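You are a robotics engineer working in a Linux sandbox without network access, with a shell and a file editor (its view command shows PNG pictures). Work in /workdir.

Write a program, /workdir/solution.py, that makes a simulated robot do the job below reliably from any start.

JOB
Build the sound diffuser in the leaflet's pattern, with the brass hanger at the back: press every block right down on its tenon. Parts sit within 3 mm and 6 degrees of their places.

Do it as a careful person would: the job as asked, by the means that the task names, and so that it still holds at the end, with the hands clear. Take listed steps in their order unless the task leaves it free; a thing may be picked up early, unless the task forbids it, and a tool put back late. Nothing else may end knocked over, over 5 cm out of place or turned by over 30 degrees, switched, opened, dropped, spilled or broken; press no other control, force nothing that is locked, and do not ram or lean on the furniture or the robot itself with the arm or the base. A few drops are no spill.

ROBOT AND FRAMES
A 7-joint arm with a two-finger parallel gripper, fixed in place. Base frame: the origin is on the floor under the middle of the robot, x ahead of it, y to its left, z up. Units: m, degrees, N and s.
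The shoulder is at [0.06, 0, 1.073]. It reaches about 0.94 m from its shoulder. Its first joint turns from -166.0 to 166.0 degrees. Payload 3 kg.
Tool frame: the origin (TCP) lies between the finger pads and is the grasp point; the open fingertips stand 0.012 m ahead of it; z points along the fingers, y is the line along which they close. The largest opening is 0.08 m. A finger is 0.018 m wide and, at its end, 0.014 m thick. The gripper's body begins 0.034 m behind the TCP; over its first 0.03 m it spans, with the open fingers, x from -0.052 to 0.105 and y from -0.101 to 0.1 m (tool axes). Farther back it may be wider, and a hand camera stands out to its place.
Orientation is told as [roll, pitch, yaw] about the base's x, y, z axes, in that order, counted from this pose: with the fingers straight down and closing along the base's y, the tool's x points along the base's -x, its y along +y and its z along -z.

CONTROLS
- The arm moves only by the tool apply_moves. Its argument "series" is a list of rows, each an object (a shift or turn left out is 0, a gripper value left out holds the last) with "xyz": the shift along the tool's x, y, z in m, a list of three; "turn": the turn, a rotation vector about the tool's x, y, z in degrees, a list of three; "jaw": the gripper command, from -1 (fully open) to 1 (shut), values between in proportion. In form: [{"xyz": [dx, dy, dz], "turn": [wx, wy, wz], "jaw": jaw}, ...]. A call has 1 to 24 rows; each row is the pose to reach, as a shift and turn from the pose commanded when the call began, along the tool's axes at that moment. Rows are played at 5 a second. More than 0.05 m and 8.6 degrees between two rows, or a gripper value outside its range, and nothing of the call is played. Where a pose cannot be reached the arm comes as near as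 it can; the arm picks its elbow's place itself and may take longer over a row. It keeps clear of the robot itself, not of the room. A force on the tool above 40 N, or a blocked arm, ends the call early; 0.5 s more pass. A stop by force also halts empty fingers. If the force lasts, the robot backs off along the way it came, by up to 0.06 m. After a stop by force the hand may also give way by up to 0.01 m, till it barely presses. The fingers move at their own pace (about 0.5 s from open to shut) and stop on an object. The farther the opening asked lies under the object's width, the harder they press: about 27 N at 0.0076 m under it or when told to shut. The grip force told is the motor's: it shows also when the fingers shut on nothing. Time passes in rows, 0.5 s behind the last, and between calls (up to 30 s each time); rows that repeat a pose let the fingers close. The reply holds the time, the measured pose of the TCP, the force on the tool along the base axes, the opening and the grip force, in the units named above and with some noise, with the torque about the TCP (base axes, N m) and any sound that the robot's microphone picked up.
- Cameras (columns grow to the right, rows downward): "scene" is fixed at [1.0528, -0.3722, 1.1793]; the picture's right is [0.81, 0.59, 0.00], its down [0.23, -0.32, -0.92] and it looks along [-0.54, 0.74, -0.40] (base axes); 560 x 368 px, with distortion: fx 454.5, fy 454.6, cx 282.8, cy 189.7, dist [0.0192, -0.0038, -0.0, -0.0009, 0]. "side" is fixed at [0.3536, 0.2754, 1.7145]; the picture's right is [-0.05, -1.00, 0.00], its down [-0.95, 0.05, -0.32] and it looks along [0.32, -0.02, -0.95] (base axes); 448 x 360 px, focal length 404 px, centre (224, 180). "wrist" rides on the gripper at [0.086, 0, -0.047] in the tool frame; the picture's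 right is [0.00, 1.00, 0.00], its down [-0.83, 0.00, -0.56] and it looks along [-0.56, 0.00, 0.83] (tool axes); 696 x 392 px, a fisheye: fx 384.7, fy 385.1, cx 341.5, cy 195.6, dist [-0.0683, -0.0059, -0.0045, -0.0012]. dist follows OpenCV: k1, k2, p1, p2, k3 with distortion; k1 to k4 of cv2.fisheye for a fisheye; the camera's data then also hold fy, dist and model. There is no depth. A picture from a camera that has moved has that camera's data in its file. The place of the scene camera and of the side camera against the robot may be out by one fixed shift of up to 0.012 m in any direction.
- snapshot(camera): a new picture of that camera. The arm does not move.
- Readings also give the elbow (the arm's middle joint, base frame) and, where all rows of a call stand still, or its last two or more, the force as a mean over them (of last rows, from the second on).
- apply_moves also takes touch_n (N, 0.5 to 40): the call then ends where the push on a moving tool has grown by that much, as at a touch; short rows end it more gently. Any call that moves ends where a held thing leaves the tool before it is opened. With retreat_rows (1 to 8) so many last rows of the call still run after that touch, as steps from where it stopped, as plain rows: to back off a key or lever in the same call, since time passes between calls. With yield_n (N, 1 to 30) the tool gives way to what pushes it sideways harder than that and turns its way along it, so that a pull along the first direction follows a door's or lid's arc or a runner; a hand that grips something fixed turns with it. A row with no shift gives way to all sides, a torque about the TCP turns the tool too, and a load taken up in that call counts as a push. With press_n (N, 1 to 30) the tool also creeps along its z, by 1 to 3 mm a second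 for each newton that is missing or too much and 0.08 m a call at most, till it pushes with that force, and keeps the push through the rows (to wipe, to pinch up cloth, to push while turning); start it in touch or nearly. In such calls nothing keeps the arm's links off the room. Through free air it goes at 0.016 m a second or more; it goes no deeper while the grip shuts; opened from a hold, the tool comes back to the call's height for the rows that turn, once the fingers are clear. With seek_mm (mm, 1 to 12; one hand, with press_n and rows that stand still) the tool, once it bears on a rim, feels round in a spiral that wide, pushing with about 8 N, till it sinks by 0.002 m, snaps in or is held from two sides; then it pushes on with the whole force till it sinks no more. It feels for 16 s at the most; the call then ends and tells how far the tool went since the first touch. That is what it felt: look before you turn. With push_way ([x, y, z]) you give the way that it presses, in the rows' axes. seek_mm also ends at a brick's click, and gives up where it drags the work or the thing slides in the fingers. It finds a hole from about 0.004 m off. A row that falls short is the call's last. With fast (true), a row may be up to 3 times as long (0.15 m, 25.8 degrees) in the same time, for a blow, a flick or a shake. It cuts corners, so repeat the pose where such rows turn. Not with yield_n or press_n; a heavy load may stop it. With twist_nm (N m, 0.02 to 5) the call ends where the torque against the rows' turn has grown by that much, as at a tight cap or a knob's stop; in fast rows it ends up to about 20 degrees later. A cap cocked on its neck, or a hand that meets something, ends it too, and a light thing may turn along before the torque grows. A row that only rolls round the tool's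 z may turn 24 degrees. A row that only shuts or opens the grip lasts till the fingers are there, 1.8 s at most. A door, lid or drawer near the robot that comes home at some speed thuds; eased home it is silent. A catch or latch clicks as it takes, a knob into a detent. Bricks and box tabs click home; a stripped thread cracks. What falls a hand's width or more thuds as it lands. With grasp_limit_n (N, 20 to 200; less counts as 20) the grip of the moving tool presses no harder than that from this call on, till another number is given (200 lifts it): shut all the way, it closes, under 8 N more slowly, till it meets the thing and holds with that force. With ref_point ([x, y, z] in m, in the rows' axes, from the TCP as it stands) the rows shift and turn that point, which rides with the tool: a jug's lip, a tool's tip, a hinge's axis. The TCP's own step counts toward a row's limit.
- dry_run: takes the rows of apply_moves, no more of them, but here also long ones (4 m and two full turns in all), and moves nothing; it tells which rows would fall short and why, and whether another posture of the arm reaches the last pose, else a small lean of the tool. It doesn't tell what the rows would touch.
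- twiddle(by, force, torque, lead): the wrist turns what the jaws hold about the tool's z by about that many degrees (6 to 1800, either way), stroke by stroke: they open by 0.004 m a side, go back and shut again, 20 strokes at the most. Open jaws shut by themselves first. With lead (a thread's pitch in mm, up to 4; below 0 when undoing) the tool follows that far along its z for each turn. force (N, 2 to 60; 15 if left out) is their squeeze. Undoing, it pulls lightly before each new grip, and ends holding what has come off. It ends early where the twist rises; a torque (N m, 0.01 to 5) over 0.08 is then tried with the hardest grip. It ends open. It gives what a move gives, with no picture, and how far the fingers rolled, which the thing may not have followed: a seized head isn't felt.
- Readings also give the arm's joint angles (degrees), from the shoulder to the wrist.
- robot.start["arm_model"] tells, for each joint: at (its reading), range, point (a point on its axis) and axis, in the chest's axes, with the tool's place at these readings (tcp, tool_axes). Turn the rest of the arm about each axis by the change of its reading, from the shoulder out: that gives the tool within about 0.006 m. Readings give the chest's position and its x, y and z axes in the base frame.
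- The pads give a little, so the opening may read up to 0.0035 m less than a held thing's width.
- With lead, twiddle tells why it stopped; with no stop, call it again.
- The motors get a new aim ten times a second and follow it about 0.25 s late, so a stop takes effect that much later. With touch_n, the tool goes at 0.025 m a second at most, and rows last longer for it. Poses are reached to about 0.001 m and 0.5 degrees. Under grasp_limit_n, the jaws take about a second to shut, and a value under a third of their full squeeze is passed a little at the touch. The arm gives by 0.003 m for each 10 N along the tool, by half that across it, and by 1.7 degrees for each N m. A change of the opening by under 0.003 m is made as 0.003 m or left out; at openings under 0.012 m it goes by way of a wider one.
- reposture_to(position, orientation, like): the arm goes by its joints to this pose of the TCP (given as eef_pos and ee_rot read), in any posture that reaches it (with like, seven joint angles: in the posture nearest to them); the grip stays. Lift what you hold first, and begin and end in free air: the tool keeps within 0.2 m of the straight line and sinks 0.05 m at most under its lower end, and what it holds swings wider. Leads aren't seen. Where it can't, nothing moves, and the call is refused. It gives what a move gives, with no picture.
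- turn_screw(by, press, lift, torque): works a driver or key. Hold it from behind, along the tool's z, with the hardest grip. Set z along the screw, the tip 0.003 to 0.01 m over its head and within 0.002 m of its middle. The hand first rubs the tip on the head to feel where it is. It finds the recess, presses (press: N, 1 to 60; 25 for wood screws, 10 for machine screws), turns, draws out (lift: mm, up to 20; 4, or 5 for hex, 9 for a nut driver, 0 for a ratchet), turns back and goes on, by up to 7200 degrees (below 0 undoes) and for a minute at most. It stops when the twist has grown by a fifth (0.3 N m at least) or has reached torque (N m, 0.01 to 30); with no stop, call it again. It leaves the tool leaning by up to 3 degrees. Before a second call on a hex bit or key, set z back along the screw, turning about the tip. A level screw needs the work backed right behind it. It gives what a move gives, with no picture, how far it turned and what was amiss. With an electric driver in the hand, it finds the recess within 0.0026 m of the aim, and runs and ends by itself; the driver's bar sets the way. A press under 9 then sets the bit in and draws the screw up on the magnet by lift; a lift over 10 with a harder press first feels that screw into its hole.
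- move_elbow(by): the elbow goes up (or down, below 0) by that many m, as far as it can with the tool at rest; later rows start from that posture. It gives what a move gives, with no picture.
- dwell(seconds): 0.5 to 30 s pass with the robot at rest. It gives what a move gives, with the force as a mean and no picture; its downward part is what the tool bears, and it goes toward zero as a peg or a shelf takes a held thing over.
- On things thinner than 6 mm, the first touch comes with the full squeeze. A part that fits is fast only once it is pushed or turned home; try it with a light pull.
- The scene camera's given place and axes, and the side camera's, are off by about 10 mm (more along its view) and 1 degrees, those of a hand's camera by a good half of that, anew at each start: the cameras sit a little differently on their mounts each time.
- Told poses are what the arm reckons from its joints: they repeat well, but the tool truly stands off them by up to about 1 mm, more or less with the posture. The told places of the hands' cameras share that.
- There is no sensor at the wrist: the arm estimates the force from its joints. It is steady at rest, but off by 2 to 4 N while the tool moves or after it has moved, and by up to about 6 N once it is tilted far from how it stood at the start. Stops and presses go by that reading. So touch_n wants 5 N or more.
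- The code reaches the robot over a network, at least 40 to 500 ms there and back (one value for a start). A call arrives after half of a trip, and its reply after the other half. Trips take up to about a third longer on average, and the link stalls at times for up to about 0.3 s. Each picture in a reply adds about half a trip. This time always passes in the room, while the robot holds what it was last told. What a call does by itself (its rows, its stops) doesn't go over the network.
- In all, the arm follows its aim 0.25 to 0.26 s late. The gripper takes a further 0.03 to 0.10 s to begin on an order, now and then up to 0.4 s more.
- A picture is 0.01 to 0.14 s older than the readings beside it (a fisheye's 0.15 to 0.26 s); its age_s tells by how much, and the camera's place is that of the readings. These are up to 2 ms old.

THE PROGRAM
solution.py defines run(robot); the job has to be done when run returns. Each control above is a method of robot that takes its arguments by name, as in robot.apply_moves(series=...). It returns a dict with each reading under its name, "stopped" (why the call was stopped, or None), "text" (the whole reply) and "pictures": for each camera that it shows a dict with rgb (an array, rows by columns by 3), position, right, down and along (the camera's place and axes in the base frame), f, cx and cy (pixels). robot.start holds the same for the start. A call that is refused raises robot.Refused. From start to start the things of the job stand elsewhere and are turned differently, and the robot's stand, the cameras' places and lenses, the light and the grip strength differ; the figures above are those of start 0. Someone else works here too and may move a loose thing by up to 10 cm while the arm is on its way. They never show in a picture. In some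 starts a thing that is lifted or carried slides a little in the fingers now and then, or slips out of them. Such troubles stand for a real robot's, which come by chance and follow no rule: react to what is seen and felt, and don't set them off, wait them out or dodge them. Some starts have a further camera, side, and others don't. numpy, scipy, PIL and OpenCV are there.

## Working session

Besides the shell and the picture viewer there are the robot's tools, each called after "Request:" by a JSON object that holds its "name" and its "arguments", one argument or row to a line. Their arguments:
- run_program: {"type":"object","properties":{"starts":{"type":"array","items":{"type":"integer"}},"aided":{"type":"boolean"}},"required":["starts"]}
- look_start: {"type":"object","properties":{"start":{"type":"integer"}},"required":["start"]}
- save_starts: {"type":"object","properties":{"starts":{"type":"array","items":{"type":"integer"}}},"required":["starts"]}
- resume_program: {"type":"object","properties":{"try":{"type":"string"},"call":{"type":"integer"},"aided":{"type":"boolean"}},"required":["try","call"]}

Start 0 reads:
clock: 0.0
eef_pos: [0.4764, -0.0389, 1.0421]
ee_rot: [0.0, 0.0, 0.0]
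force: [0.0, 0.0, 0.0]
wrist_torque: [0.0, 0.0, 0.0]
gripper_width: 0.08
grasp_force: 0.0
joint angles: [-4.0, -20.5, -1.3, 144.9, -0.6, 55.6, -4.9]
elbow: [0.027, -0.0001, 1.3979]
chest position: [0.0, 0.0, 1.0732]
chest axes: [[1.0, 0.0, 0.0], [0.0, 1.0, 0.0], [0.0, 0.0, 1.0]]
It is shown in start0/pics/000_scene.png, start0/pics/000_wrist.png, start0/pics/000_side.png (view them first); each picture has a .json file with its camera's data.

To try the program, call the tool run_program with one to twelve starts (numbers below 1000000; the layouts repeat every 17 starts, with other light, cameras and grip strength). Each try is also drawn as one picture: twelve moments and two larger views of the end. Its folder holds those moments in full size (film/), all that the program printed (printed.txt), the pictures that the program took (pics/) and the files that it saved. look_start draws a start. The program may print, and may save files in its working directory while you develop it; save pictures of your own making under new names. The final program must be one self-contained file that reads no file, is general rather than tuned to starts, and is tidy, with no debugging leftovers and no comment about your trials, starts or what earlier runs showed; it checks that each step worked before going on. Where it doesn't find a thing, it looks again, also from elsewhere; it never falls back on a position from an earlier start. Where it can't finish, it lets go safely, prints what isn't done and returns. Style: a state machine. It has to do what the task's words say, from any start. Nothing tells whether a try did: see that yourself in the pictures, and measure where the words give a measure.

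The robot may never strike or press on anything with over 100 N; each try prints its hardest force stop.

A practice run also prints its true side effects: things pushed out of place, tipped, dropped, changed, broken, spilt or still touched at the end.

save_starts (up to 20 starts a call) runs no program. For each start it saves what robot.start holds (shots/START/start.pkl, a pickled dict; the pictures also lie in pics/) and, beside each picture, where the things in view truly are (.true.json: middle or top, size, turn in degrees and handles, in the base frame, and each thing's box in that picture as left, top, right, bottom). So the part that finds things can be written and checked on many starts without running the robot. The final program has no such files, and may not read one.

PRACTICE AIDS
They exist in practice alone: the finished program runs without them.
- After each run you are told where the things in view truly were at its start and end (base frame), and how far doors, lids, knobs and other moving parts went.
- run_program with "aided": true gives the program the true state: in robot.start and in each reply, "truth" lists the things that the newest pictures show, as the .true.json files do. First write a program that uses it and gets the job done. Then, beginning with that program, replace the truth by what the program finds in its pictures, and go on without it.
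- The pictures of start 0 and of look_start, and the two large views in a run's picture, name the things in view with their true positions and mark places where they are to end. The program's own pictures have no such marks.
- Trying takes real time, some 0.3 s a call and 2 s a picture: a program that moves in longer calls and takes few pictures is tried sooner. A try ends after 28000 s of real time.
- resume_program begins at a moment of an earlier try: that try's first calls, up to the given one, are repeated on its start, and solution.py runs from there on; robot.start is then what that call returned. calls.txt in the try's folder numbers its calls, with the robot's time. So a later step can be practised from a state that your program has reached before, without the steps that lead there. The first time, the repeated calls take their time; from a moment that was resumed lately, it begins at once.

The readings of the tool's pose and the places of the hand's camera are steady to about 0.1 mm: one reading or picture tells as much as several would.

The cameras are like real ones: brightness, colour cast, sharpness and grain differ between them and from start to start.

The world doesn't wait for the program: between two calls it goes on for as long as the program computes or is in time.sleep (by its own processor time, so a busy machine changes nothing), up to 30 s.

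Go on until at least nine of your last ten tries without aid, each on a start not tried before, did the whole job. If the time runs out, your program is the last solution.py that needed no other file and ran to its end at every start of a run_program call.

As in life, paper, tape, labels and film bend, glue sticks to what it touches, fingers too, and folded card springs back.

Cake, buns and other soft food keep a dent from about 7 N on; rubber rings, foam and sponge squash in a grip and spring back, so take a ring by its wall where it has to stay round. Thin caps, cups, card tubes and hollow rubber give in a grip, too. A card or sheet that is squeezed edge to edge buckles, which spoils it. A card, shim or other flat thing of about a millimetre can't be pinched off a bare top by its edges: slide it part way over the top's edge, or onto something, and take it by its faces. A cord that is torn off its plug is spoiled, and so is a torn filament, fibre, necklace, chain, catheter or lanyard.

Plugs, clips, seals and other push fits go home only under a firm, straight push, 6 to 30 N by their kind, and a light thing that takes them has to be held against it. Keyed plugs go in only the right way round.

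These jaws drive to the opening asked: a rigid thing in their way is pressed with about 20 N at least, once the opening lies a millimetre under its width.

```bash
cd /workdir; ls -laR . | head -50; cat start0/pics/*.json; nproc; free -g; python3 -c "import cv2, numpy, scipy; print(cv2.__version__, numpy.__version__, scipy.__version__)"
```

```text
.:
total 16
drwxr-xr-x  4 agent agent 4096 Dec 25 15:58 .
drwxr-xr-x 22 root  root  4096 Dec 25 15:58 ..
drwxr-xr-x  2 agent agent 4096 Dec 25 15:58 pics
drwxr-xr-x  3 agent agent 4096 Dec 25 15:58 start0

./pics:
total 8
drwxr-xr-x 2 agent agent 4096 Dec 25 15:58 .
drwxr-xr-x 4 agent agent 4096 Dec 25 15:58 ..

./start0:
total 12
drwxr-xr-x 3 agent agent 4096 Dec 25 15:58 .
drwxr-xr-x 4 agent agent 4096 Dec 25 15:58 ..
drwxr-xr-x 2 agent agent 4096 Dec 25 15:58 pics

./start0/pics:
total 976
drwxr-xr-x 2 agent agent   4096 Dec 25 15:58 .
drwxr-xr-x 3 agent agent   4096 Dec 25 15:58 ..
-rw-r--r-- 1 agent agent    275 Jan  1  1970 000_scene.json
-rw-r--r-- 1 agent agent 311299 Jan  1  1970 000_scene.png
-rw-r--r-- 1 agent agent    197 Jan  1  1970 000_side.json
-rw-r--r-- 1 agent agent 275011 Jan  1  1970 000_side.png
-rw-r--r-- 1 agent agent    273 Jan  1  1970 000_wrist.json
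-rw-r--r-- 1 agent agent 381947 Jan  1  1970 000_wrist.png
{"position": [1.0528, -0.3722, 1.1793], "right": [0.8085, 0.5885, 0.0], "down": [0.2343, -0.3219, -0.9173], "along": [-0.5398, 0.7416, -0.3982], "f": 454.5, "cx": 282.8, "cy": 189.7, "fy": 454.6, "dist": [0.0192, -0.0038, -0.0, -0.0009, 0], "model": "radial", "age_s": 0.031}{"position": [0.3536, 0.2754, 1.7145], "right": [-0.0508, -0.9987, 0.0], "down": [-0.9474, 0.0482, -0.3164], "along": [0.316, -0.0161, -0.9486], "f": 404.3, "cx": 224.0, "cy": 180.0, "age_s": 0.02}{"position": [0.3919, -0.0393, 1.089], "right": [-0.0003, 1.0, 0.0011], "down": [0.827, -0.0003, 0.5622], "along": [0.5622, 0.0012, -0.827], "f": 384.7, "cx": 341.5, "cy": 195.6, "fy": 385.1, "dist": [-0.0683, -0.0059, -0.0045, -0.0012], "model": "fisheye", "age_s": 0.171}2
               total        used        free      shared  buff/cache   available
Mem:               3           0           3           0           0           3
Swap:              0           0           0
4.12.0 2.3.5 1.16.1
```

View /workdir/start0/pics/000_scene.png

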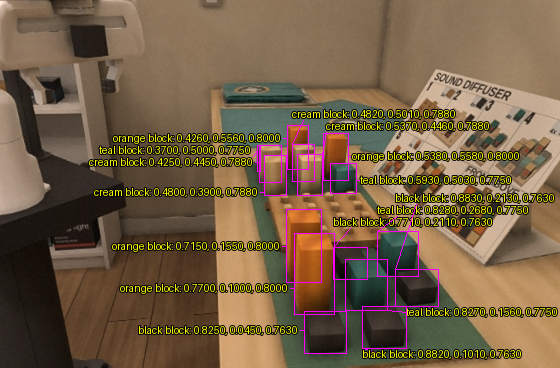

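View /workdir/start0/pics/000_wrist.png

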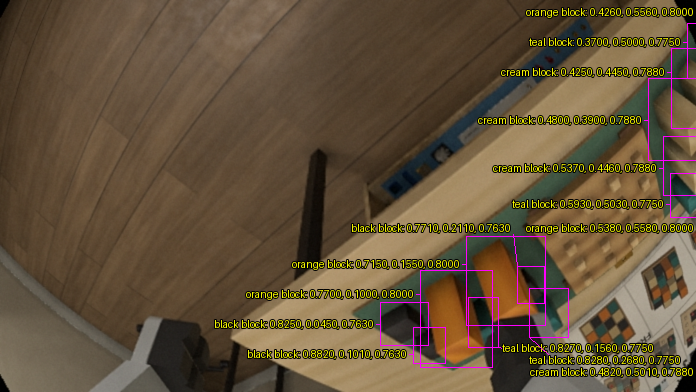

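View /workdir/start0/pics/000_side.png

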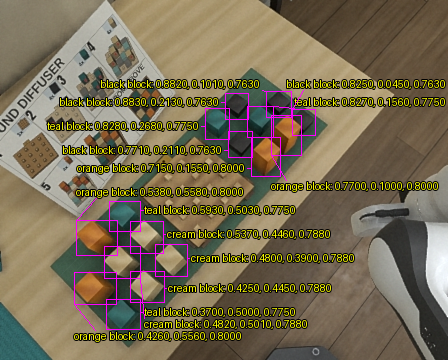

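Request:
{"name": "save_starts", "arguments": {
  "starts": [0,1,2,3,4,5,6,7,8,9,10,11,12,13,14,15,16]
}}

```text
shots/0: start.pkl, pics/000_scene.true.json, pics/000_wrist.true.json, pics/000_side.true.json
shots/1: start.pkl, pics/000_scene.true.json, pics/000_wrist.true.json, pics/000_side.true.json
shots/2: start.pkl, pics/000_scene.true.json, pics/000_wrist.true.json, pics/000_side.true.json
shots/3: start.pkl, pics/000_scene.true.json, pics/000_wrist.true.json, pics/000_side.true.json
shots/4: start.pkl, pics/000_scene.true.json, pics/000_wrist.true.json, pics/000_side.true.json
shots/5: start.pkl, pics/000_scene.true.json, pics/000_wrist.true.json, pics/000_side.true.json
shots/6: start.pkl, pics/000_scene.true.json, pics/000_wrist.true.json, pics/000_side.true.json
shots/7: start.pkl, pics/000_scene.true.json, pics/000_wrist.true.json, pics/000_side.true.json
shots/8: start.pkl, pics/000_scene.true.json, pics/000_wrist.true.json, pics/000_side.true.json
shots/9: start.pkl, pics/000_scene.true.json, pics/000_wrist.true.json, pics/000_side.true.json
shots/10: start.pkl, pics/000_scene.true.json, pics/000_wrist.true.json, pics/000_side.true.json
shots/11: start.pkl, pics/000_scene.true.json, pics/000_wrist.true.json, pics/000_side.true.json
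shots/12: start.pkl, pics/000_scene.true.json, pics/000_wrist.true.json, pics/000_side.true.json
shots/13: start.pkl, pics/000_scene.true.json, pics/000_wrist.true.json, pics/000_side.true.json
shots/14: start.pkl, pics/000_scene.true.json, pics/000_wrist.true.json, pics/000_side.true.json
shots/15: start.pkl, pics/000_scene.true.json, pics/000_wrist.true.json, pics/000_side.true.json
shots/16: start.pkl, pics/000_scene.true.json, pics/000_wrist.true.json, pics/000_side.true.json
```

```bash
cd /workdir; ls -R shots/0; cat shots/0/pics/000_scene.true.json; python3 -c "
import pickle
d=pickle.load(open('shots/0/start.pkl','rb'))
for k,v in d.items():
    if k=='pictures':
        for c,p in v.items(): print(c,{a:(b if a!='rgb' else b.shape) for a,b in p.items()})
    else: print(k,v)
"
```

```text
shots/0:
pics
start.pkl

shots/0/pics:
000_scene.json
000_scene.png
000_scene.true.json
000_side.json
000_side.png
000_side.true.json
000_wrist.json
000_wrist.png
000_wrist.true.json
{"time_s": 0.0, "things": [{"name": "orange block", "centre": [0.538, 0.558, 0.8], "size": [0.045, 0.045, 0.105], "yaw": -49.0, "tilt": 0, "foot_top_z": [0.748, 0.853], "box": [323, 133, 348, 180]}, {"name": "teal block", "centre": [0.827, 0.156, 0.775], "size": [0.045, 0.045, 0.055], "yaw": -44.0, "tilt": 0, "foot_top_z": [0.748, 0.803], "box": [345, 259, 387, 310]}, {"name": "cream block", "centre": [0.48, 0.39, 0.788], "size": [0.045, 0.045, 0.08], "yaw": -48.0, "tilt": 0, "foot_top_z": [0.748, 0.828], "box": [264, 155, 286, 195]}, {"name": "black block", "centre": [0.771, 0.211, 0.763], "size": [0.045, 0.045, 0.03], "yaw": -43.0, "tilt": 0, "foot_top_z": [0.748, 0.778], "box": [333, 247, 367, 279]}, {"name": "black block", "centre": [0.825, 0.045, 0.763], "size": [0.045, 0.045, 0.03], "yaw": -47.0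, "tilt": 0, "foot_top_z": [0.748, 0.778], "box": [304, 311, 346, 353]}, {"name": "cream block", "centre": [0.425, 0.445, 0.788], "size": [0.045, 0.045, 0.08], "yaw": -42.0, "tilt": 0, "foot_top_z": [0.748, 0.828], "box": [259, 145, 281, 182]}, {"name": "orange block", "centre": [0.426, 0.556, 0.8], "size": [0.045, 0.045, 0.105], "yaw": -46.0, "tilt": 0, "foot_top_z": [0.748, 0.853], "box": [287, 125, 308, 169]}, {"name": "teal block", "centre": [0.828, 0.268, 0.775], "size": [0.045, 0.045, 0.055], "yaw": -41.0, "tilt": 0, "foot_top_z": [0.748, 0.803], "box": [377, 231, 418, 276]}, {"name": "cream block", "centre": [0.537, 0.446, 0.788], "size": [0.045, 0.045, 0.08], "yaw": -45.0, "tilt": 0, "foot_top_z": [0.748, 0.828], "box": [297, 154, 322, 195]}, {"name": "black block", "centre": [0.882, 0.101, 0.763], "size": [0.045, 0.045, 0.03], "yaw": -49.0, "tilt": 0, "foot_top_z": [0.748, 0.778], "box": [362, 306, 406, 348]}, {"name": "teal block", "centre": [0.37, 0.5, 0.775], "size": [0.045, 0.045, 0.055], "yaw": -44.0, "tilt": 0, "foot_top_z": [0.748, 0.803], "box": [257, 145, 260, 171]}, {"name": "orange block", "centre": [0.77, 0.1, 0.8], "size": [0.045, 0.045, 0.105], "yaw": -48.0, "tilt": 0, "foot_top_z": [0.748, 0.853], "box": [294, 233, 334, 314]}, {"name": "teal block", "centre": [0.593, 0.503, 0.775], "size": [0.045, 0.045, 0.055], "yaw": -43.0, "tilt": 0, "foot_top_z": [0.748, 0.803], "box": [330, 163, 356, 193]}, {"name": "orange block", "centre": [0.715, 0.155, 0.8], "size": [0.045, 0.045, 0.105], "yaw": -47.0, "tilt": 0, "foot_top_z": [0.748, 0.853], "box": [286, 209, 321, 282]}, {"name": "black block", "centre": [0.883, 0.213, 0.763], "size": [0.045, 0.045, 0.03], "yaw": -42.0, "tilt": 0, "foot_top_z": [0.748, 0.778], "box": [395, 269, 438, 306]}, {"name": "cream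 block", "centre": [0.482, 0.501, 0.788], "size": [0.045, 0.045, 0.08], "yaw": -46.0, "tilt": 0, "foot_top_z": [0.748, 0.828], "box": [292, 144, 314, 181]}]}stopped None
text clock: 0.0
eef_pos: [0.4764, -0.0389, 1.0421]
ee_rot: [0.0, 0.0, 0.0]
force: [0.0, 0.0, 0.0]
wrist_torque: [0.0, 0.0, 0.0]
gripper_width: 0.08
grasp_force: 0.0
joint angles: [-4.0, -20.5, -1.3, 144.9, -0.6, 55.6, -4.9]
elbow: [0.027, -0.0001, 1.3979]
chest position: [0.0, 0.0, 1.0732]
chest axes: [[1.0, 0.0, 0.0], [0.0, 1.0, 0.0], [0.0, 0.0, 1.0]]
clock 0.0
eef_pos [0.4764, -0.0389, 1.0421]
ee_rot [0.0, 0.0, 0.0]
force [0.0, 0.0, 0.0]
wrist_torque [0.0, 0.0, 0.0]
gripper_width 0.08
grasp_force 0.0
joint angles [-4.0, -20.5, -1.3, 144.9, -0.6, 55.6, -4.9]
elbow [0.027, -0.0001, 1.3979]
chest position [0.0, 0.0, 1.0732]
chest axes [[1.0, 0.0, 0.0], [0.0, 1.0, 0.0], [0.0, 0.0, 1.0]]
scene {'position': array([ 1.0528, -0.3722,  1.1793]), 'right': array([0.8085, 0.5885, 0.    ]), 'down': array([ 0.2343, -0.3219, -0.9173]), 'along': array([-0.5398,  0.7416, -0.3982]), 'f': 454.5, 'cx': 282.8, 'cy': 189.7, 'fy': 454.6, 'dist': array([ 0.0192, -0.0038, -0.    , -0.0009,  0.    ]), 'model': 'radial', 'age_s': 0.031, 'rgb': (368, 560, 3)}
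wrist {'position': array([ 0.3919, -0.0393,  1.089 ]), 'right': array([-3.0e-04,  1.0e+00,  1.1e-03]), 'down': array([ 8.270e-01, -3.000e-04,  5.622e-01]), 'along': array([ 0.5622,  0.0012, -0.827 ]), 'f': 384.7, 'cx': 341.5, 'cy': 195.6, 'fy': 385.1, 'dist': array([-0.0683, -0.0059, -0.0045, -0.0012]), 'model': 'fisheye', 'age_s': 0.171, 'rgb': (392, 696, 3)}
side {'position': array([0.3536, 0.2754, 1.7145]), 'right': array([-0.0508, -0.9987,  0.    ]), 'down': array([-0.9474,  0.0482, -0.3164]), 'along': array([ 0.316 , -0.0161, -0.9486]), 'f': 404.3, 'cx': 224.0, 'cy': 180.0, 'age_s': 0.02, 'rgb': (360, 448, 3)}
arm_model {'at': [-3.98, -20.5, -1.31, 144.89, -0.58, 55.56, -4.89], 'range': [[-164.0, 164.0], [-99.0, 99.0], [-164.0, 164.0], [6.0, 174.0], [-164.0, 164.0], [-33.0, 179.0], [-209.0, 119.0]], 'point': [[0.06, 0.0, 0.0], [0.06, 0.0, 0.0], [-0.0504, 0.0077, 0.296], [0.0266, 0.0004, 0.3249], [0.3886, -0.0313, 0.176], [0.3886, -0.0313, 0.176], [0.4764, -0.0388, 0.0691]], 'axis': [[0.0, 0.0, 1.0], [0.0693, 0.9976, 0.0], [-0.3493, 0.0243, 0.9367], [0.0907, 0.9959, 0.008], [0.8221, -0.0703, -0.565], [0.085, 0.9964, -0.0003], [0.0006, -0.0004, -1.0]], 'slides': [False, False, False, False, False, False, False], 'tcp': [0.4764, -0.0389, -0.0309], 'tool_axes': [[-1.0, -0.0002, -0.0006], [-0.0002, 1.0, -0.0004], [0.0006, -0.0004, -1.0]]}
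```

View /workdir/shots/0/pics/000_scene.png

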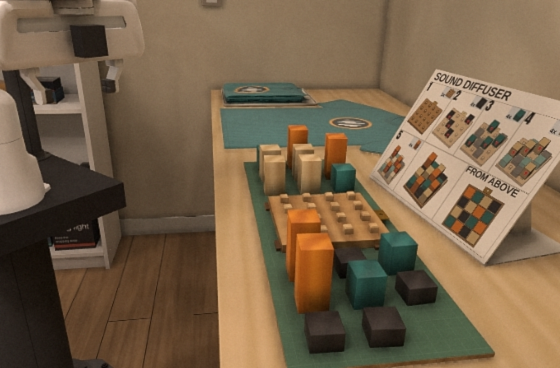

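```bash
cd /workdir; mkdir -p v; cat > sheet.py <<'E'
import cv2,numpy as np,sys
def sheet(files,out,cols,scale=1):
    ims=[cv2.imread(f) for f in files]
    h=max(i.shape[0] for i in ims);w=max(i.shape[1] for i in ims)
    rows=(len(ims)+cols-1)//cols
    S=np.zeros((rows*h,cols*w,3),np.uint8)
    for k,i in enumerate(ims):
        cv2.putText(i,files[k][-28:],(3,12),0,.4,(0,255,255),1)
        S[k//cols*h:k//cols*h+i.shape[0],k%cols*w:k%cols*w+i.shape[1]]=i
    if scale!=1:S=cv2.resize(S,None,fx=scale,fy=scale,interpolation=cv2.INTER_AREA if scale<1 else cv2.INTER_CUBIC)
    cv2.imwrite(out,S)
if __name__=='__main__':
    sheet(sys.argv[4:],sys.argv[1],int(sys.argv[2]),float(sys.argv[3]))
E
python3 sheet.py v/scene_a.png 3 1 $(for i in 0 1 2 3 4 5 6 7 8; do echo shots/$i/pics/000_scene.png; done)
python3 sheet.py v/scene_b.png 3 1 $(for i in 9 10 11 12 13 14 15 16; do echo shots/$i/pics/000_scene.png; done)
python3 sheet.py v/side.png 4 1 $(for i in $(seq 0 11); do echo shots/$i/pics/000_side.png; done)
python3 - <<'E'
import pickle,json,numpy as np
for s in range(17):
    d=pickle.load(open(f'shots/{s}/start.pkl','rb'))
    T={}
    for c in d['pictures']:
        for t in json.load(open(f'shots/{s}/pics/000_{c}.true.json'))['things']:
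            T[(t['name'],tuple(t['centre']))]=t
    C=np.array([t['centre'] for t in T.values()])
    print(s,d['eef_pos'],d['ee_rot'],d['chest position'],list(d['pictures']),len(T),set(k[0] for k in T),C.mean(0).round(3),np.median([t['yaw'] for t in T.values()]),set(t['foot_top_z'][0] for t in T.values()),set(tuple(t['size']) for t in T.values()))
E
```

```text
0 [0.4764, -0.0389, 1.0421] [0.0, 0.0, 0.0] [0.0, 0.0, 1.0732] ['scene', 'wrist', 'side'] 16 {'black block', 'cream block', 'orange block', 'teal block'} [0.647 0.322 0.782] -45.5 {0.748} {(0.045, 0.045, 0.055), (0.045, 0.045, 0.105), (0.045, 0.045, 0.03), (0.045, 0.045, 0.08)}
1 [0.5397, -0.0648, 1.0494] [0.1, -0.1, 0.1] [0.0001, 0.0001, 1.0731] ['scene', 'wrist', 'side'] 16 {'black block', 'cream block', 'orange block', 'teal block'} [0.609 0.353 0.778] -43.5 {0.748} {(0.045, 0.045, 0.055), (0.045, 0.045, 0.105), (0.045, 0.045, 0.03), (0.045, 0.045, 0.08)}
2 [0.2932, 0.4651, 1.0867] [0.0, 0.0, 0.1] [0.0001, 0.0, 1.073] ['scene', 'wrist', 'side'] 16 {'black block', 'cream block', 'orange block', 'teal block'} [0.575 0.322 0.776] -44.5 {0.748} {(0.045, 0.045, 0.055), (0.045, 0.045, 0.105), (0.045, 0.045, 0.03), (0.045, 0.045, 0.08)}
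3 [0.3843, 0.3556, 1.0568] [-0.1, 0.1, 0.0] [0.0001, 0.0, 1.0729] ['scene', 'wrist', 'side'] 16 {'black block', 'cream block', 'orange block', 'teal block'} [0.645 0.25  0.779] -43.5 {0.748} {(0.045, 0.045, 0.055), (0.045, 0.045, 0.105), (0.045, 0.045, 0.03), (0.045, 0.045, 0.08)}
4 [0.4113, 0.034, 1.0412] [0.0, 0.0, 0.0] [0.0001, -0.0001, 1.073] ['scene', 'wrist', 'side'] 16 {'black block', 'cream block', 'orange block', 'teal block'} [0.473 0.286 0.78 ] -45.5 {0.748} {(0.045, 0.045, 0.055), (0.045, 0.045, 0.105), (0.045, 0.045, 0.03), (0.045, 0.045, 0.08)}
5 [0.2471, 0.4885, 1.062] [0.0, -0.1, 0.0] [0.0, 0.0001, 1.0732] ['scene', 'wrist', 'side'] 16 {'black block', 'cream block', 'orange block', 'teal block'} [0.614 0.362 0.781] -46.5 {0.748} {(0.045, 0.045, 0.055), (0.045, 0.045, 0.105), (0.045, 0.045, 0.03), (0.045, 0.045, 0.08)}
6 [0.4877, 0.2362, 1.0086] [-0.1, 0.0, 0.3] [-0.0001, 0.0001, 1.073] ['scene', 'wrist', 'side'] 16 {'black block', 'cream block', 'orange block', 'teal block'} [0.576 0.252 0.78 ] -44.5 {0.748} {(0.045, 0.045, 0.055), (0.045, 0.045, 0.105), (0.045, 0.045, 0.03), (0.045, 0.045, 0.08)}
7 [0.3633, 0.3287, 1.0519] [0.0, -0.1, 0.0] [-0.0001, 0.0001, 1.073] ['scene', 'wrist', 'side'] 16 {'black block', 'cream block', 'orange block', 'teal block'} [0.546 0.292 0.779] -45.5 {0.748, 0.74} {(0.045, 0.045, 0.055), (0.045, 0.045, 0.105), (0.045, 0.045, 0.03), (0.045, 0.045, 0.08)}
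8 [0.4762, -0.0225, 1.0088] [0.0, 0.0, 0.0] [-0.0001, -0.0001, 1.0728] ['scene', 'wrist', 'side'] 16 {'black block', 'cream block', 'orange block', 'teal block'} [0.507 0.25  0.779] -47.0 {0.748} {(0.045, 0.045, 0.055), (0.045, 0.045, 0.105), (0.045, 0.045, 0.03), (0.045, 0.045, 0.08)}
9 [0.5211, 0.1961, 1.0651] [0.0, 0.0, 0.0] [-0.0001, 0.0001, 1.073] ['scene', 'wrist', 'side'] 16 {'black block', 'cream block', 'orange block', 'teal block'} [0.582 0.399 0.776] -44.0 {0.748} {(0.045, 0.045, 0.055), (0.045, 0.045, 0.105), (0.045, 0.045, 0.03), (0.045, 0.045, 0.08)}
10 [0.483, -0.056, 1.0189] [0.0, 0.0, 0.0] [-0.0001, -0.0001, 1.0731] ['scene', 'wrist', 'side'] 16 {'black block', 'cream block', 'orange block', 'teal block'} [0.578 0.256 0.779] -44.0 {0.748} {(0.045, 0.045, 0.055), (0.045, 0.045, 0.105), (0.045, 0.045, 0.03), (0.045, 0.045, 0.08)}
11 [0.1944, 0.4164, 1.004] [0.0, 0.0, -0.1] [-0.0001, -0.0001, 1.073] ['scene', 'wrist', 'side'] 16 {'black block', 'cream block', 'orange block', 'teal block'} [0.546 0.29  0.779] -44.5 {0.748, 0.74} {(0.045, 0.045, 0.055), (0.045, 0.045, 0.105), (0.045, 0.045, 0.03), (0.045, 0.045, 0.08)}
12 [0.1251, 0.5079, 1.0213] [0.0, 0.0, 0.0] [-0.0002, -0.0001, 1.073] ['scene', 'wrist', 'side'] 16 {'black block', 'cream block', 'orange block', 'teal block'} [0.576 0.251 0.779] -47.0 {0.748} {(0.045, 0.045, 0.055), (0.045, 0.045, 0.105), (0.045, 0.045, 0.03), (0.045, 0.045, 0.08)}
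13 [0.4726, 0.1823, 1.0196] [0.0, 0.0, 0.0] [0.0, -0.0001, 1.0729] ['scene', 'wrist', 'side'] 16 {'black block', 'cream block', 'orange block', 'teal block'} [0.366 0.396 0.779] -44.5 {0.748} {(0.045, 0.045, 0.055), (0.045, 0.045, 0.105), (0.045, 0.045, 0.03), (0.045, 0.045, 0.08)}
14 [0.4763, 0.0923, 1.036] [0.0, 0.0, 0.0] [-0.0001, -0.0001, 1.073] ['scene', 'wrist', 'side'] 16 {'black block', 'cream block', 'orange block', 'teal block'} [0.576 0.251 0.782] -45.5 {0.748} {(0.045, 0.045, 0.055), (0.045, 0.045, 0.105), (0.045, 0.045, 0.03), (0.045, 0.045, 0.08)}
15 [0.3574, 0.3278, 1.0346] [0.0, 0.0, 0.0] [-0.0, 0.0, 1.073] ['scene', 'wrist', 'side'] 16 {'black block', 'cream block', 'orange block', 'teal block'} [0.539 0.284 0.781] -46.0 {0.748} {(0.045, 0.045, 0.055), (0.045, 0.045, 0.105), (0.045, 0.045, 0.03), (0.045, 0.045, 0.08)}
16 [0.4174, 0.3727, 1.0054] [0.0, 0.0, 0.0] [-0.0001, 0.0, 1.073] ['scene', 'wrist', 'side'] 16 {'black block', 'cream block', 'orange block', 'teal block'} [0.505 0.321 0.781] -45.5 {0.748} {(0.045, 0.045, 0.055), (0.045, 0.045, 0.105), (0.045, 0.045, 0.03), (0.045, 0.045, 0.08)}
```

View /workdir/v/scene_a.png

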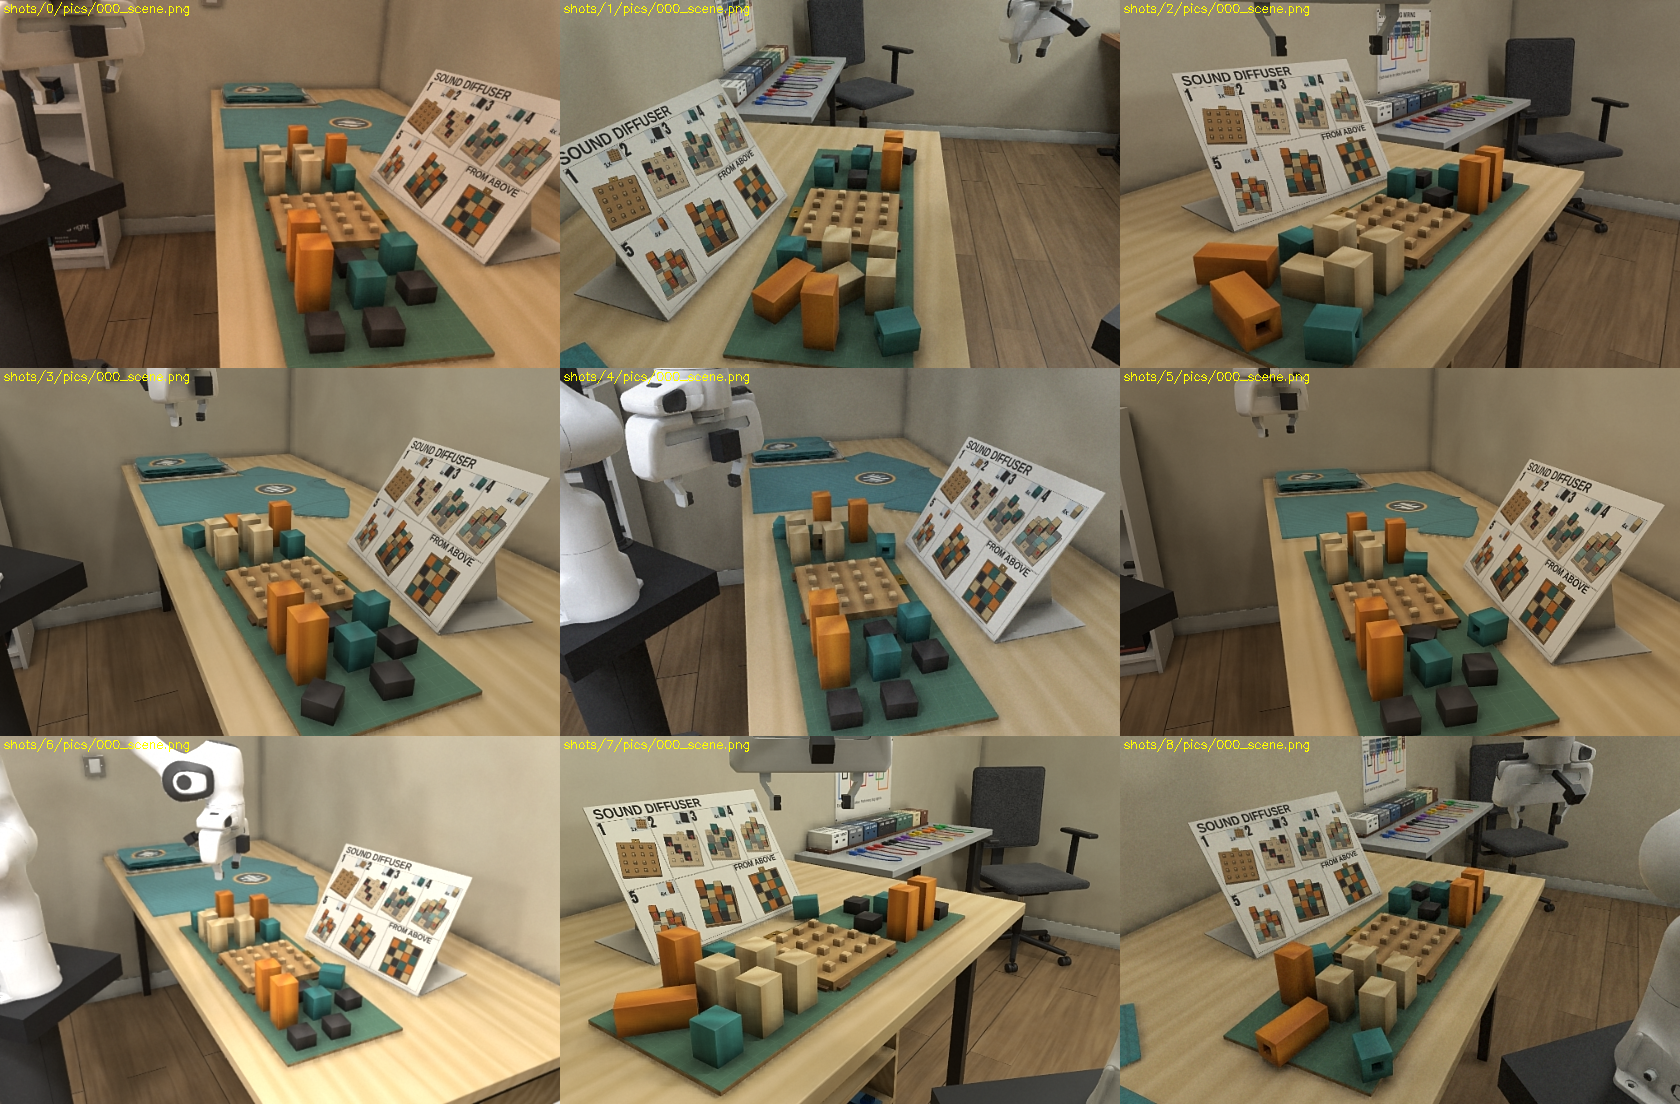

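View /workdir/v/scene_b.png

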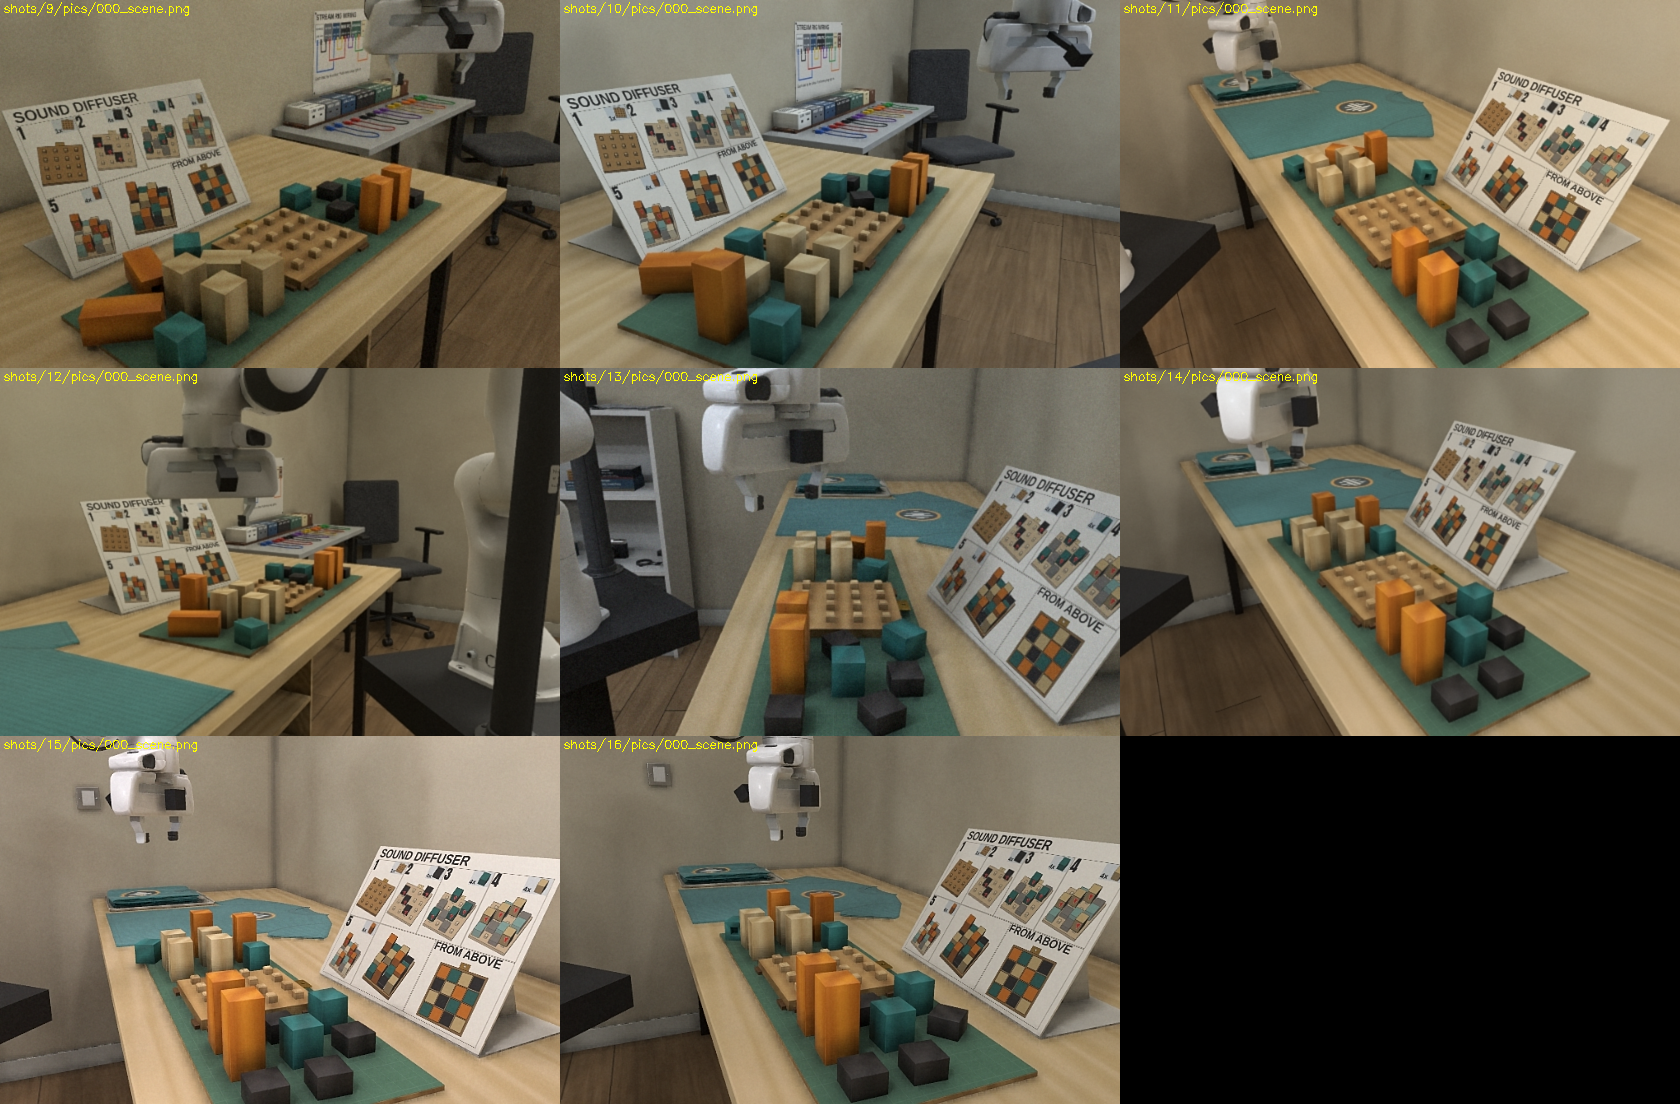

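```bash
cd /workdir; python3 - <<'E'
import pickle,json,numpy as np,cv2
S=np.zeros((3*330,6*330,3),np.uint8)+255
col={'o':(0,120,255),'t':(150,150,0),'c':(120,200,220),'b':(30,30,30)}
for s in range(17):
    d=pickle.load(open(f'shots/{s}/start.pkl','rb'))
    T={}
    for c in d['pictures']:
        for t in json.load(open(f'shots/{s}/pics/000_{c}.true.json'))['things']:
            T[(t['name'],tuple(t['centre']))]=t
    print('---',s)
    for t in T.values():
        if t['tilt']!=0 or abs(t['yaw']+45)>6: print({k:v for k,v in t.items() if k!='box'})
E
```

```text
--- 0
--- 1
{'name': 'orange block', 'centre': [0.494, 0.591, 0.77], 'size': [0.045, 0.045, 0.105], 'yaw': 115.0, 'tilt': 90, 'foot_top_z': [0.748, 0.793]}
{'name': 'black block', 'centre': [0.764, 0.06, 0.763], 'size': [0.045, 0.045, 0.03], 'yaw': 22.0, 'tilt': 0, 'foot_top_z': [0.748, 0.778]}
{'name': 'teal block', 'centre': [0.319, 0.51, 0.77], 'size': [0.045, 0.045, 0.055], 'yaw': -129.0, 'tilt': 90, 'foot_top_z': [0.748, 0.793]}
{'name': 'cream block', 'centre': [0.446, 0.523, 0.77], 'size': [0.045, 0.045, 0.08], 'yaw': 94.0, 'tilt': 90, 'foot_top_z': [0.748, 0.793]}
--- 2
{'name': 'orange block', 'centre': [0.479, 0.585, 0.77], 'size': [0.045, 0.045, 0.105], 'yaw': -33.0, 'tilt': 90, 'foot_top_z': [0.748, 0.793]}
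{'name': 'black block', 'centre': [0.684, 0.213, 0.763], 'size': [0.045, 0.045, 0.03], 'yaw': -60.0, 'tilt': 0, 'foot_top_z': [0.748, 0.778]}
{'name': 'orange block', 'centre': [0.36, 0.572, 0.77], 'size': [0.045, 0.045, 0.105], 'yaw': 25.0, 'tilt': 90, 'foot_top_z': [0.748, 0.793]}
{'name': 'black block', 'centre': [0.82, 0.109, 0.763], 'size': [0.045, 0.045, 0.03], 'yaw': -87.0, 'tilt': 0, 'foot_top_z': [0.748, 0.778]}
{'name': 'teal block', 'centre': [0.282, 0.474, 0.77], 'size': [0.045, 0.045, 0.055], 'yaw': 68.0, 'tilt': 90, 'foot_top_z': [0.748, 0.793]}
{'name': 'teal block', 'centre': [0.513, 0.493, 0.77], 'size': [0.045, 0.045, 0.055], 'yaw': -148.0, 'tilt': 90, 'foot_top_z': [0.748, 0.793]}
{'name': 'cream block', 'centre': [0.41, 0.482, 0.77], 'size': [0.045, 0.045, 0.08], 'yaw': 54.0, 'tilt': 90, 'foot_top_z': [0.748, 0.793]}
--- 3
{'name': 'black block', 'centre': [0.815, -0.032, 0.763], 'size': [0.045, 0.045, 0.03], 'yaw': 87.0, 'tilt': 0, 'foot_top_z': [0.748, 0.778]}
{'name': 'orange block', 'centre': [0.416, 0.493, 0.77], 'size': [0.045, 0.045, 0.105], 'yaw': 137.0, 'tilt': 90, 'foot_top_z': [0.748, 0.793]}
{'name': 'black block', 'centre': [0.89, 0.046, 0.763], 'size': [0.045, 0.045, 0.03], 'yaw': -53.0, 'tilt': 0, 'foot_top_z': [0.748, 0.778]}
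{'name': 'teal block', 'centre': [0.35, 0.398, 0.77], 'size': [0.045, 0.045, 0.055], 'yaw': -36.0, 'tilt': 90, 'foot_top_z': [0.748, 0.793]}
--- 4
{'name': 'black block', 'centre': [0.612, 0.182, 0.763], 'size': [0.045, 0.045, 0.03], 'yaw': 142.0, 'tilt': 0, 'foot_top_z': [0.748, 0.778]}
{'name': 'teal block', 'centre': [0.182, 0.443, 0.77], 'size': [0.045, 0.045, 0.055], 'yaw': -69.0, 'tilt': 90, 'foot_top_z': [0.748, 0.793]}
{'name': 'teal block', 'centre': [0.462, 0.485, 0.77], 'size': [0.045, 0.045, 0.055], 'yaw': 99.0, 'tilt': 90, 'foot_top_z': [0.748, 0.793]}
{'name': 'cream block', 'centre': [0.296, 0.455, 0.77], 'size': [0.045, 0.045, 0.08], 'yaw': 129.0, 'tilt': 90, 'foot_top_z': [0.748, 0.793]}
--- 5
{'name': 'teal block', 'centre': [0.779, 0.201, 0.77], 'size': [0.045, 0.045, 0.055], 'yaw': -41.0, 'tilt': 90, 'foot_top_z': [0.748, 0.793]}
{'name': 'black block', 'centre': [0.733, 0.268, 0.763], 'size': [0.045, 0.045, 0.03], 'yaw': -75.0, 'tilt': 0, 'foot_top_z': [0.748, 0.778]}
{'name': 'teal block', 'centre': [0.822, 0.35, 0.77], 'size': [0.045, 0.045, 0.055], 'yaw': 55.0, 'tilt': 90, 'foot_top_z': [0.748, 0.793]}
{'name': 'teal block', 'centre': [0.583, 0.549, 0.77], 'size': [0.045, 0.045, 0.055], 'yaw': -155.0, 'tilt': 90, 'foot_top_z': [0.748, 0.793]}
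{'name': 'black block', 'centre': [0.848, 0.231, 0.763], 'size': [0.045, 0.045, 0.03], 'yaw': 34.0, 'tilt': 0, 'foot_top_z': [0.748, 0.778]}
--- 6
{'name': 'teal block', 'centre': [0.756, 0.224, 0.77], 'size': [0.045, 0.045, 0.055], 'yaw': -1.0, 'tilt': 90, 'foot_top_z': [0.748, 0.793]}
{'name': 'cream block', 'centre': [0.402, 0.425, 0.77], 'size': [0.045, 0.045, 0.08], 'yaw': 30.0, 'tilt': 90, 'foot_top_z': [0.748, 0.793]}
--- 7
{'name': 'orange block', 'centre': [0.352, 0.548, 0.77], 'size': [0.045, 0.045, 0.105], 'yaw': -86.0, 'tilt': 90, 'foot_top_z': [0.748, 0.793]}
{'name': 'teal block', 'centre': [0.774, 0.294, 0.767], 'size': [0.045, 0.045, 0.055], 'yaw': 45.0, 'tilt': 84, 'foot_top_z': [0.74, 0.794]}
--- 8
{'name': 'orange block', 'centre': [0.293, 0.507, 0.77], 'size': [0.045, 0.045, 0.105], 'yaw': -82.0, 'tilt': 90, 'foot_top_z': [0.748, 0.793]}
{'name': 'teal block', 'centre': [0.203, 0.408, 0.77], 'size': [0.045, 0.045, 0.055], 'yaw': -10.0, 'tilt': 90, 'foot_top_z': [0.748, 0.793]}
{'name': 'teal block', 'centre': [0.485, 0.441, 0.77], 'size': [0.045, 0.045, 0.055], 'yaw': -84.0, 'tilt': 90, 'foot_top_z': [0.748, 0.793]}
{'name': 'black block', 'centre': [0.747, 0.124, 0.763], 'size': [0.045, 0.045, 0.03], 'yaw': -147.0, 'tilt': 0, 'foot_top_z': [0.748, 0.778]}
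--- 9
{'name': 'orange block', 'centre': [0.479, 0.64, 0.77], 'size': [0.045, 0.045, 0.105], 'yaw': 30.0, 'tilt': 90, 'foot_top_z': [0.748, 0.793]}
{'name': 'orange block', 'centre': [0.368, 0.653, 0.77], 'size': [0.045, 0.045, 0.105], 'yaw': -103.0, 'tilt': 90, 'foot_top_z': [0.748, 0.793]}
{'name': 'teal block', 'centre': [0.765, 0.368, 0.77], 'size': [0.045, 0.045, 0.055], 'yaw': 133.0, 'tilt': 90, 'foot_top_z': [0.748, 0.793]}
{'name': 'cream block', 'centre': [0.484, 0.515, 0.77], 'size': [0.045, 0.045, 0.08], 'yaw': -100.0, 'tilt': 90, 'foot_top_z': [0.748, 0.793]}
{'name': 'black block', 'centre': [0.824, 0.2, 0.763], 'size': [0.045, 0.045, 0.03], 'yaw': 118.0, 'tilt': 0, 'foot_top_z': [0.748, 0.778]}
{'name': 'teal block', 'centre': [0.549, 0.582, 0.77], 'size': [0.045, 0.045, 0.055], 'yaw': -14.0, 'tilt': 90, 'foot_top_z': [0.748, 0.793]}
--- 10
{'name': 'orange block', 'centre': [0.487, 0.53, 0.77], 'size': [0.045, 0.045, 0.105], 'yaw': 60.0, 'tilt': 90, 'foot_top_z': [0.748, 0.793]}
{'name': 'black block', 'centre': [0.697, 0.155, 0.763], 'size': [0.045, 0.045, 0.03], 'yaw': 81.0, 'tilt': 0, 'foot_top_z': [0.748, 0.778]}
{'name': 'cream block', 'centre': [0.426, 0.453, 0.77], 'size': [0.045, 0.045, 0.08], 'yaw': 134.0, 'tilt': 90, 'foot_top_z': [0.748, 0.793]}
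--- 11
{'name': 'orange block', 'centre': [0.342, 0.547, 0.77], 'size': [0.045, 0.045, 0.105], 'yaw': 160.0, 'tilt': 90, 'foot_top_z': [0.748, 0.793]}
{'name': 'teal block', 'centre': [0.242, 0.453, 0.77], 'size': [0.045, 0.045, 0.055], 'yaw': 149.0, 'tilt': 90, 'foot_top_z': [0.748, 0.793]}
{'name': 'teal block', 'centre': [0.561, 0.51, 0.767], 'size': [0.045, 0.045, 0.055], 'yaw': 31.0, 'tilt': 90, 'foot_top_z': [0.74, 0.793]}
--- 12
{'name': 'teal block', 'centre': [0.758, 0.107, 0.77], 'size': [0.045, 0.045, 0.055], 'yaw': 138.0, 'tilt': 90, 'foot_top_z': [0.748, 0.793]}
{'name': 'orange block', 'centre': [0.375, 0.501, 0.77], 'size': [0.045, 0.045, 0.105], 'yaw': -114.0, 'tilt': 90, 'foot_top_z': [0.748, 0.793]}
{'name': 'teal block', 'centre': [0.283, 0.404, 0.77], 'size': [0.045, 0.045, 0.055], 'yaw': -169.0, 'tilt': 90, 'foot_top_z': [0.748, 0.793]}
{'name': 'teal block', 'centre': [0.511, 0.426, 0.77], 'size': [0.045, 0.045, 0.055], 'yaw': -99.0, 'tilt': 90, 'foot_top_z': [0.748, 0.793]}
--- 13
{'name': 'black block', 'centre': [0.475, 0.284, 0.763], 'size': [0.045, 0.045, 0.03], 'yaw': -16.0, 'tilt': 0, 'foot_top_z': [0.748, 0.778]}
{'name': 'orange block', 'centre': [0.154, 0.645, 0.77], 'size': [0.045, 0.045, 0.105], 'yaw': -161.0, 'tilt': 90, 'foot_top_z': [0.748, 0.793]}
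{'name': 'teal block', 'centre': [0.542, 0.359, 0.77], 'size': [0.045, 0.045, 0.055], 'yaw': -12.0, 'tilt': 90, 'foot_top_z': [0.748, 0.793]}
{'name': 'black block', 'centre': [0.624, 0.203, 0.763], 'size': [0.045, 0.045, 0.03], 'yaw': -17.0, 'tilt': 0, 'foot_top_z': [0.748, 0.778]}
{'name': 'teal block', 'centre': [0.314, 0.553, 0.77], 'size': [0.045, 0.045, 0.055], 'yaw': 16.0, 'tilt': 90, 'foot_top_z': [0.748, 0.793]}
--- 14
--- 15
{'name': 'teal block', 'centre': [0.234, 0.435, 0.77], 'size': [0.045, 0.045, 0.055], 'yaw': -93.0, 'tilt': 90, 'foot_top_z': [0.748, 0.793]}
--- 16
{'name': 'teal block', 'centre': [0.217, 0.487, 0.77], 'size': [0.045, 0.045, 0.055], 'yaw': 107.0, 'tilt': 90, 'foot_top_z': [0.748, 0.793]}
{'name': 'black block', 'centre': [0.749, 0.218, 0.763], 'size': [0.045, 0.045, 0.03], 'yaw': 173.0, 'tilt': 0, 'foot_top_z': [0.748, 0.778]}
```

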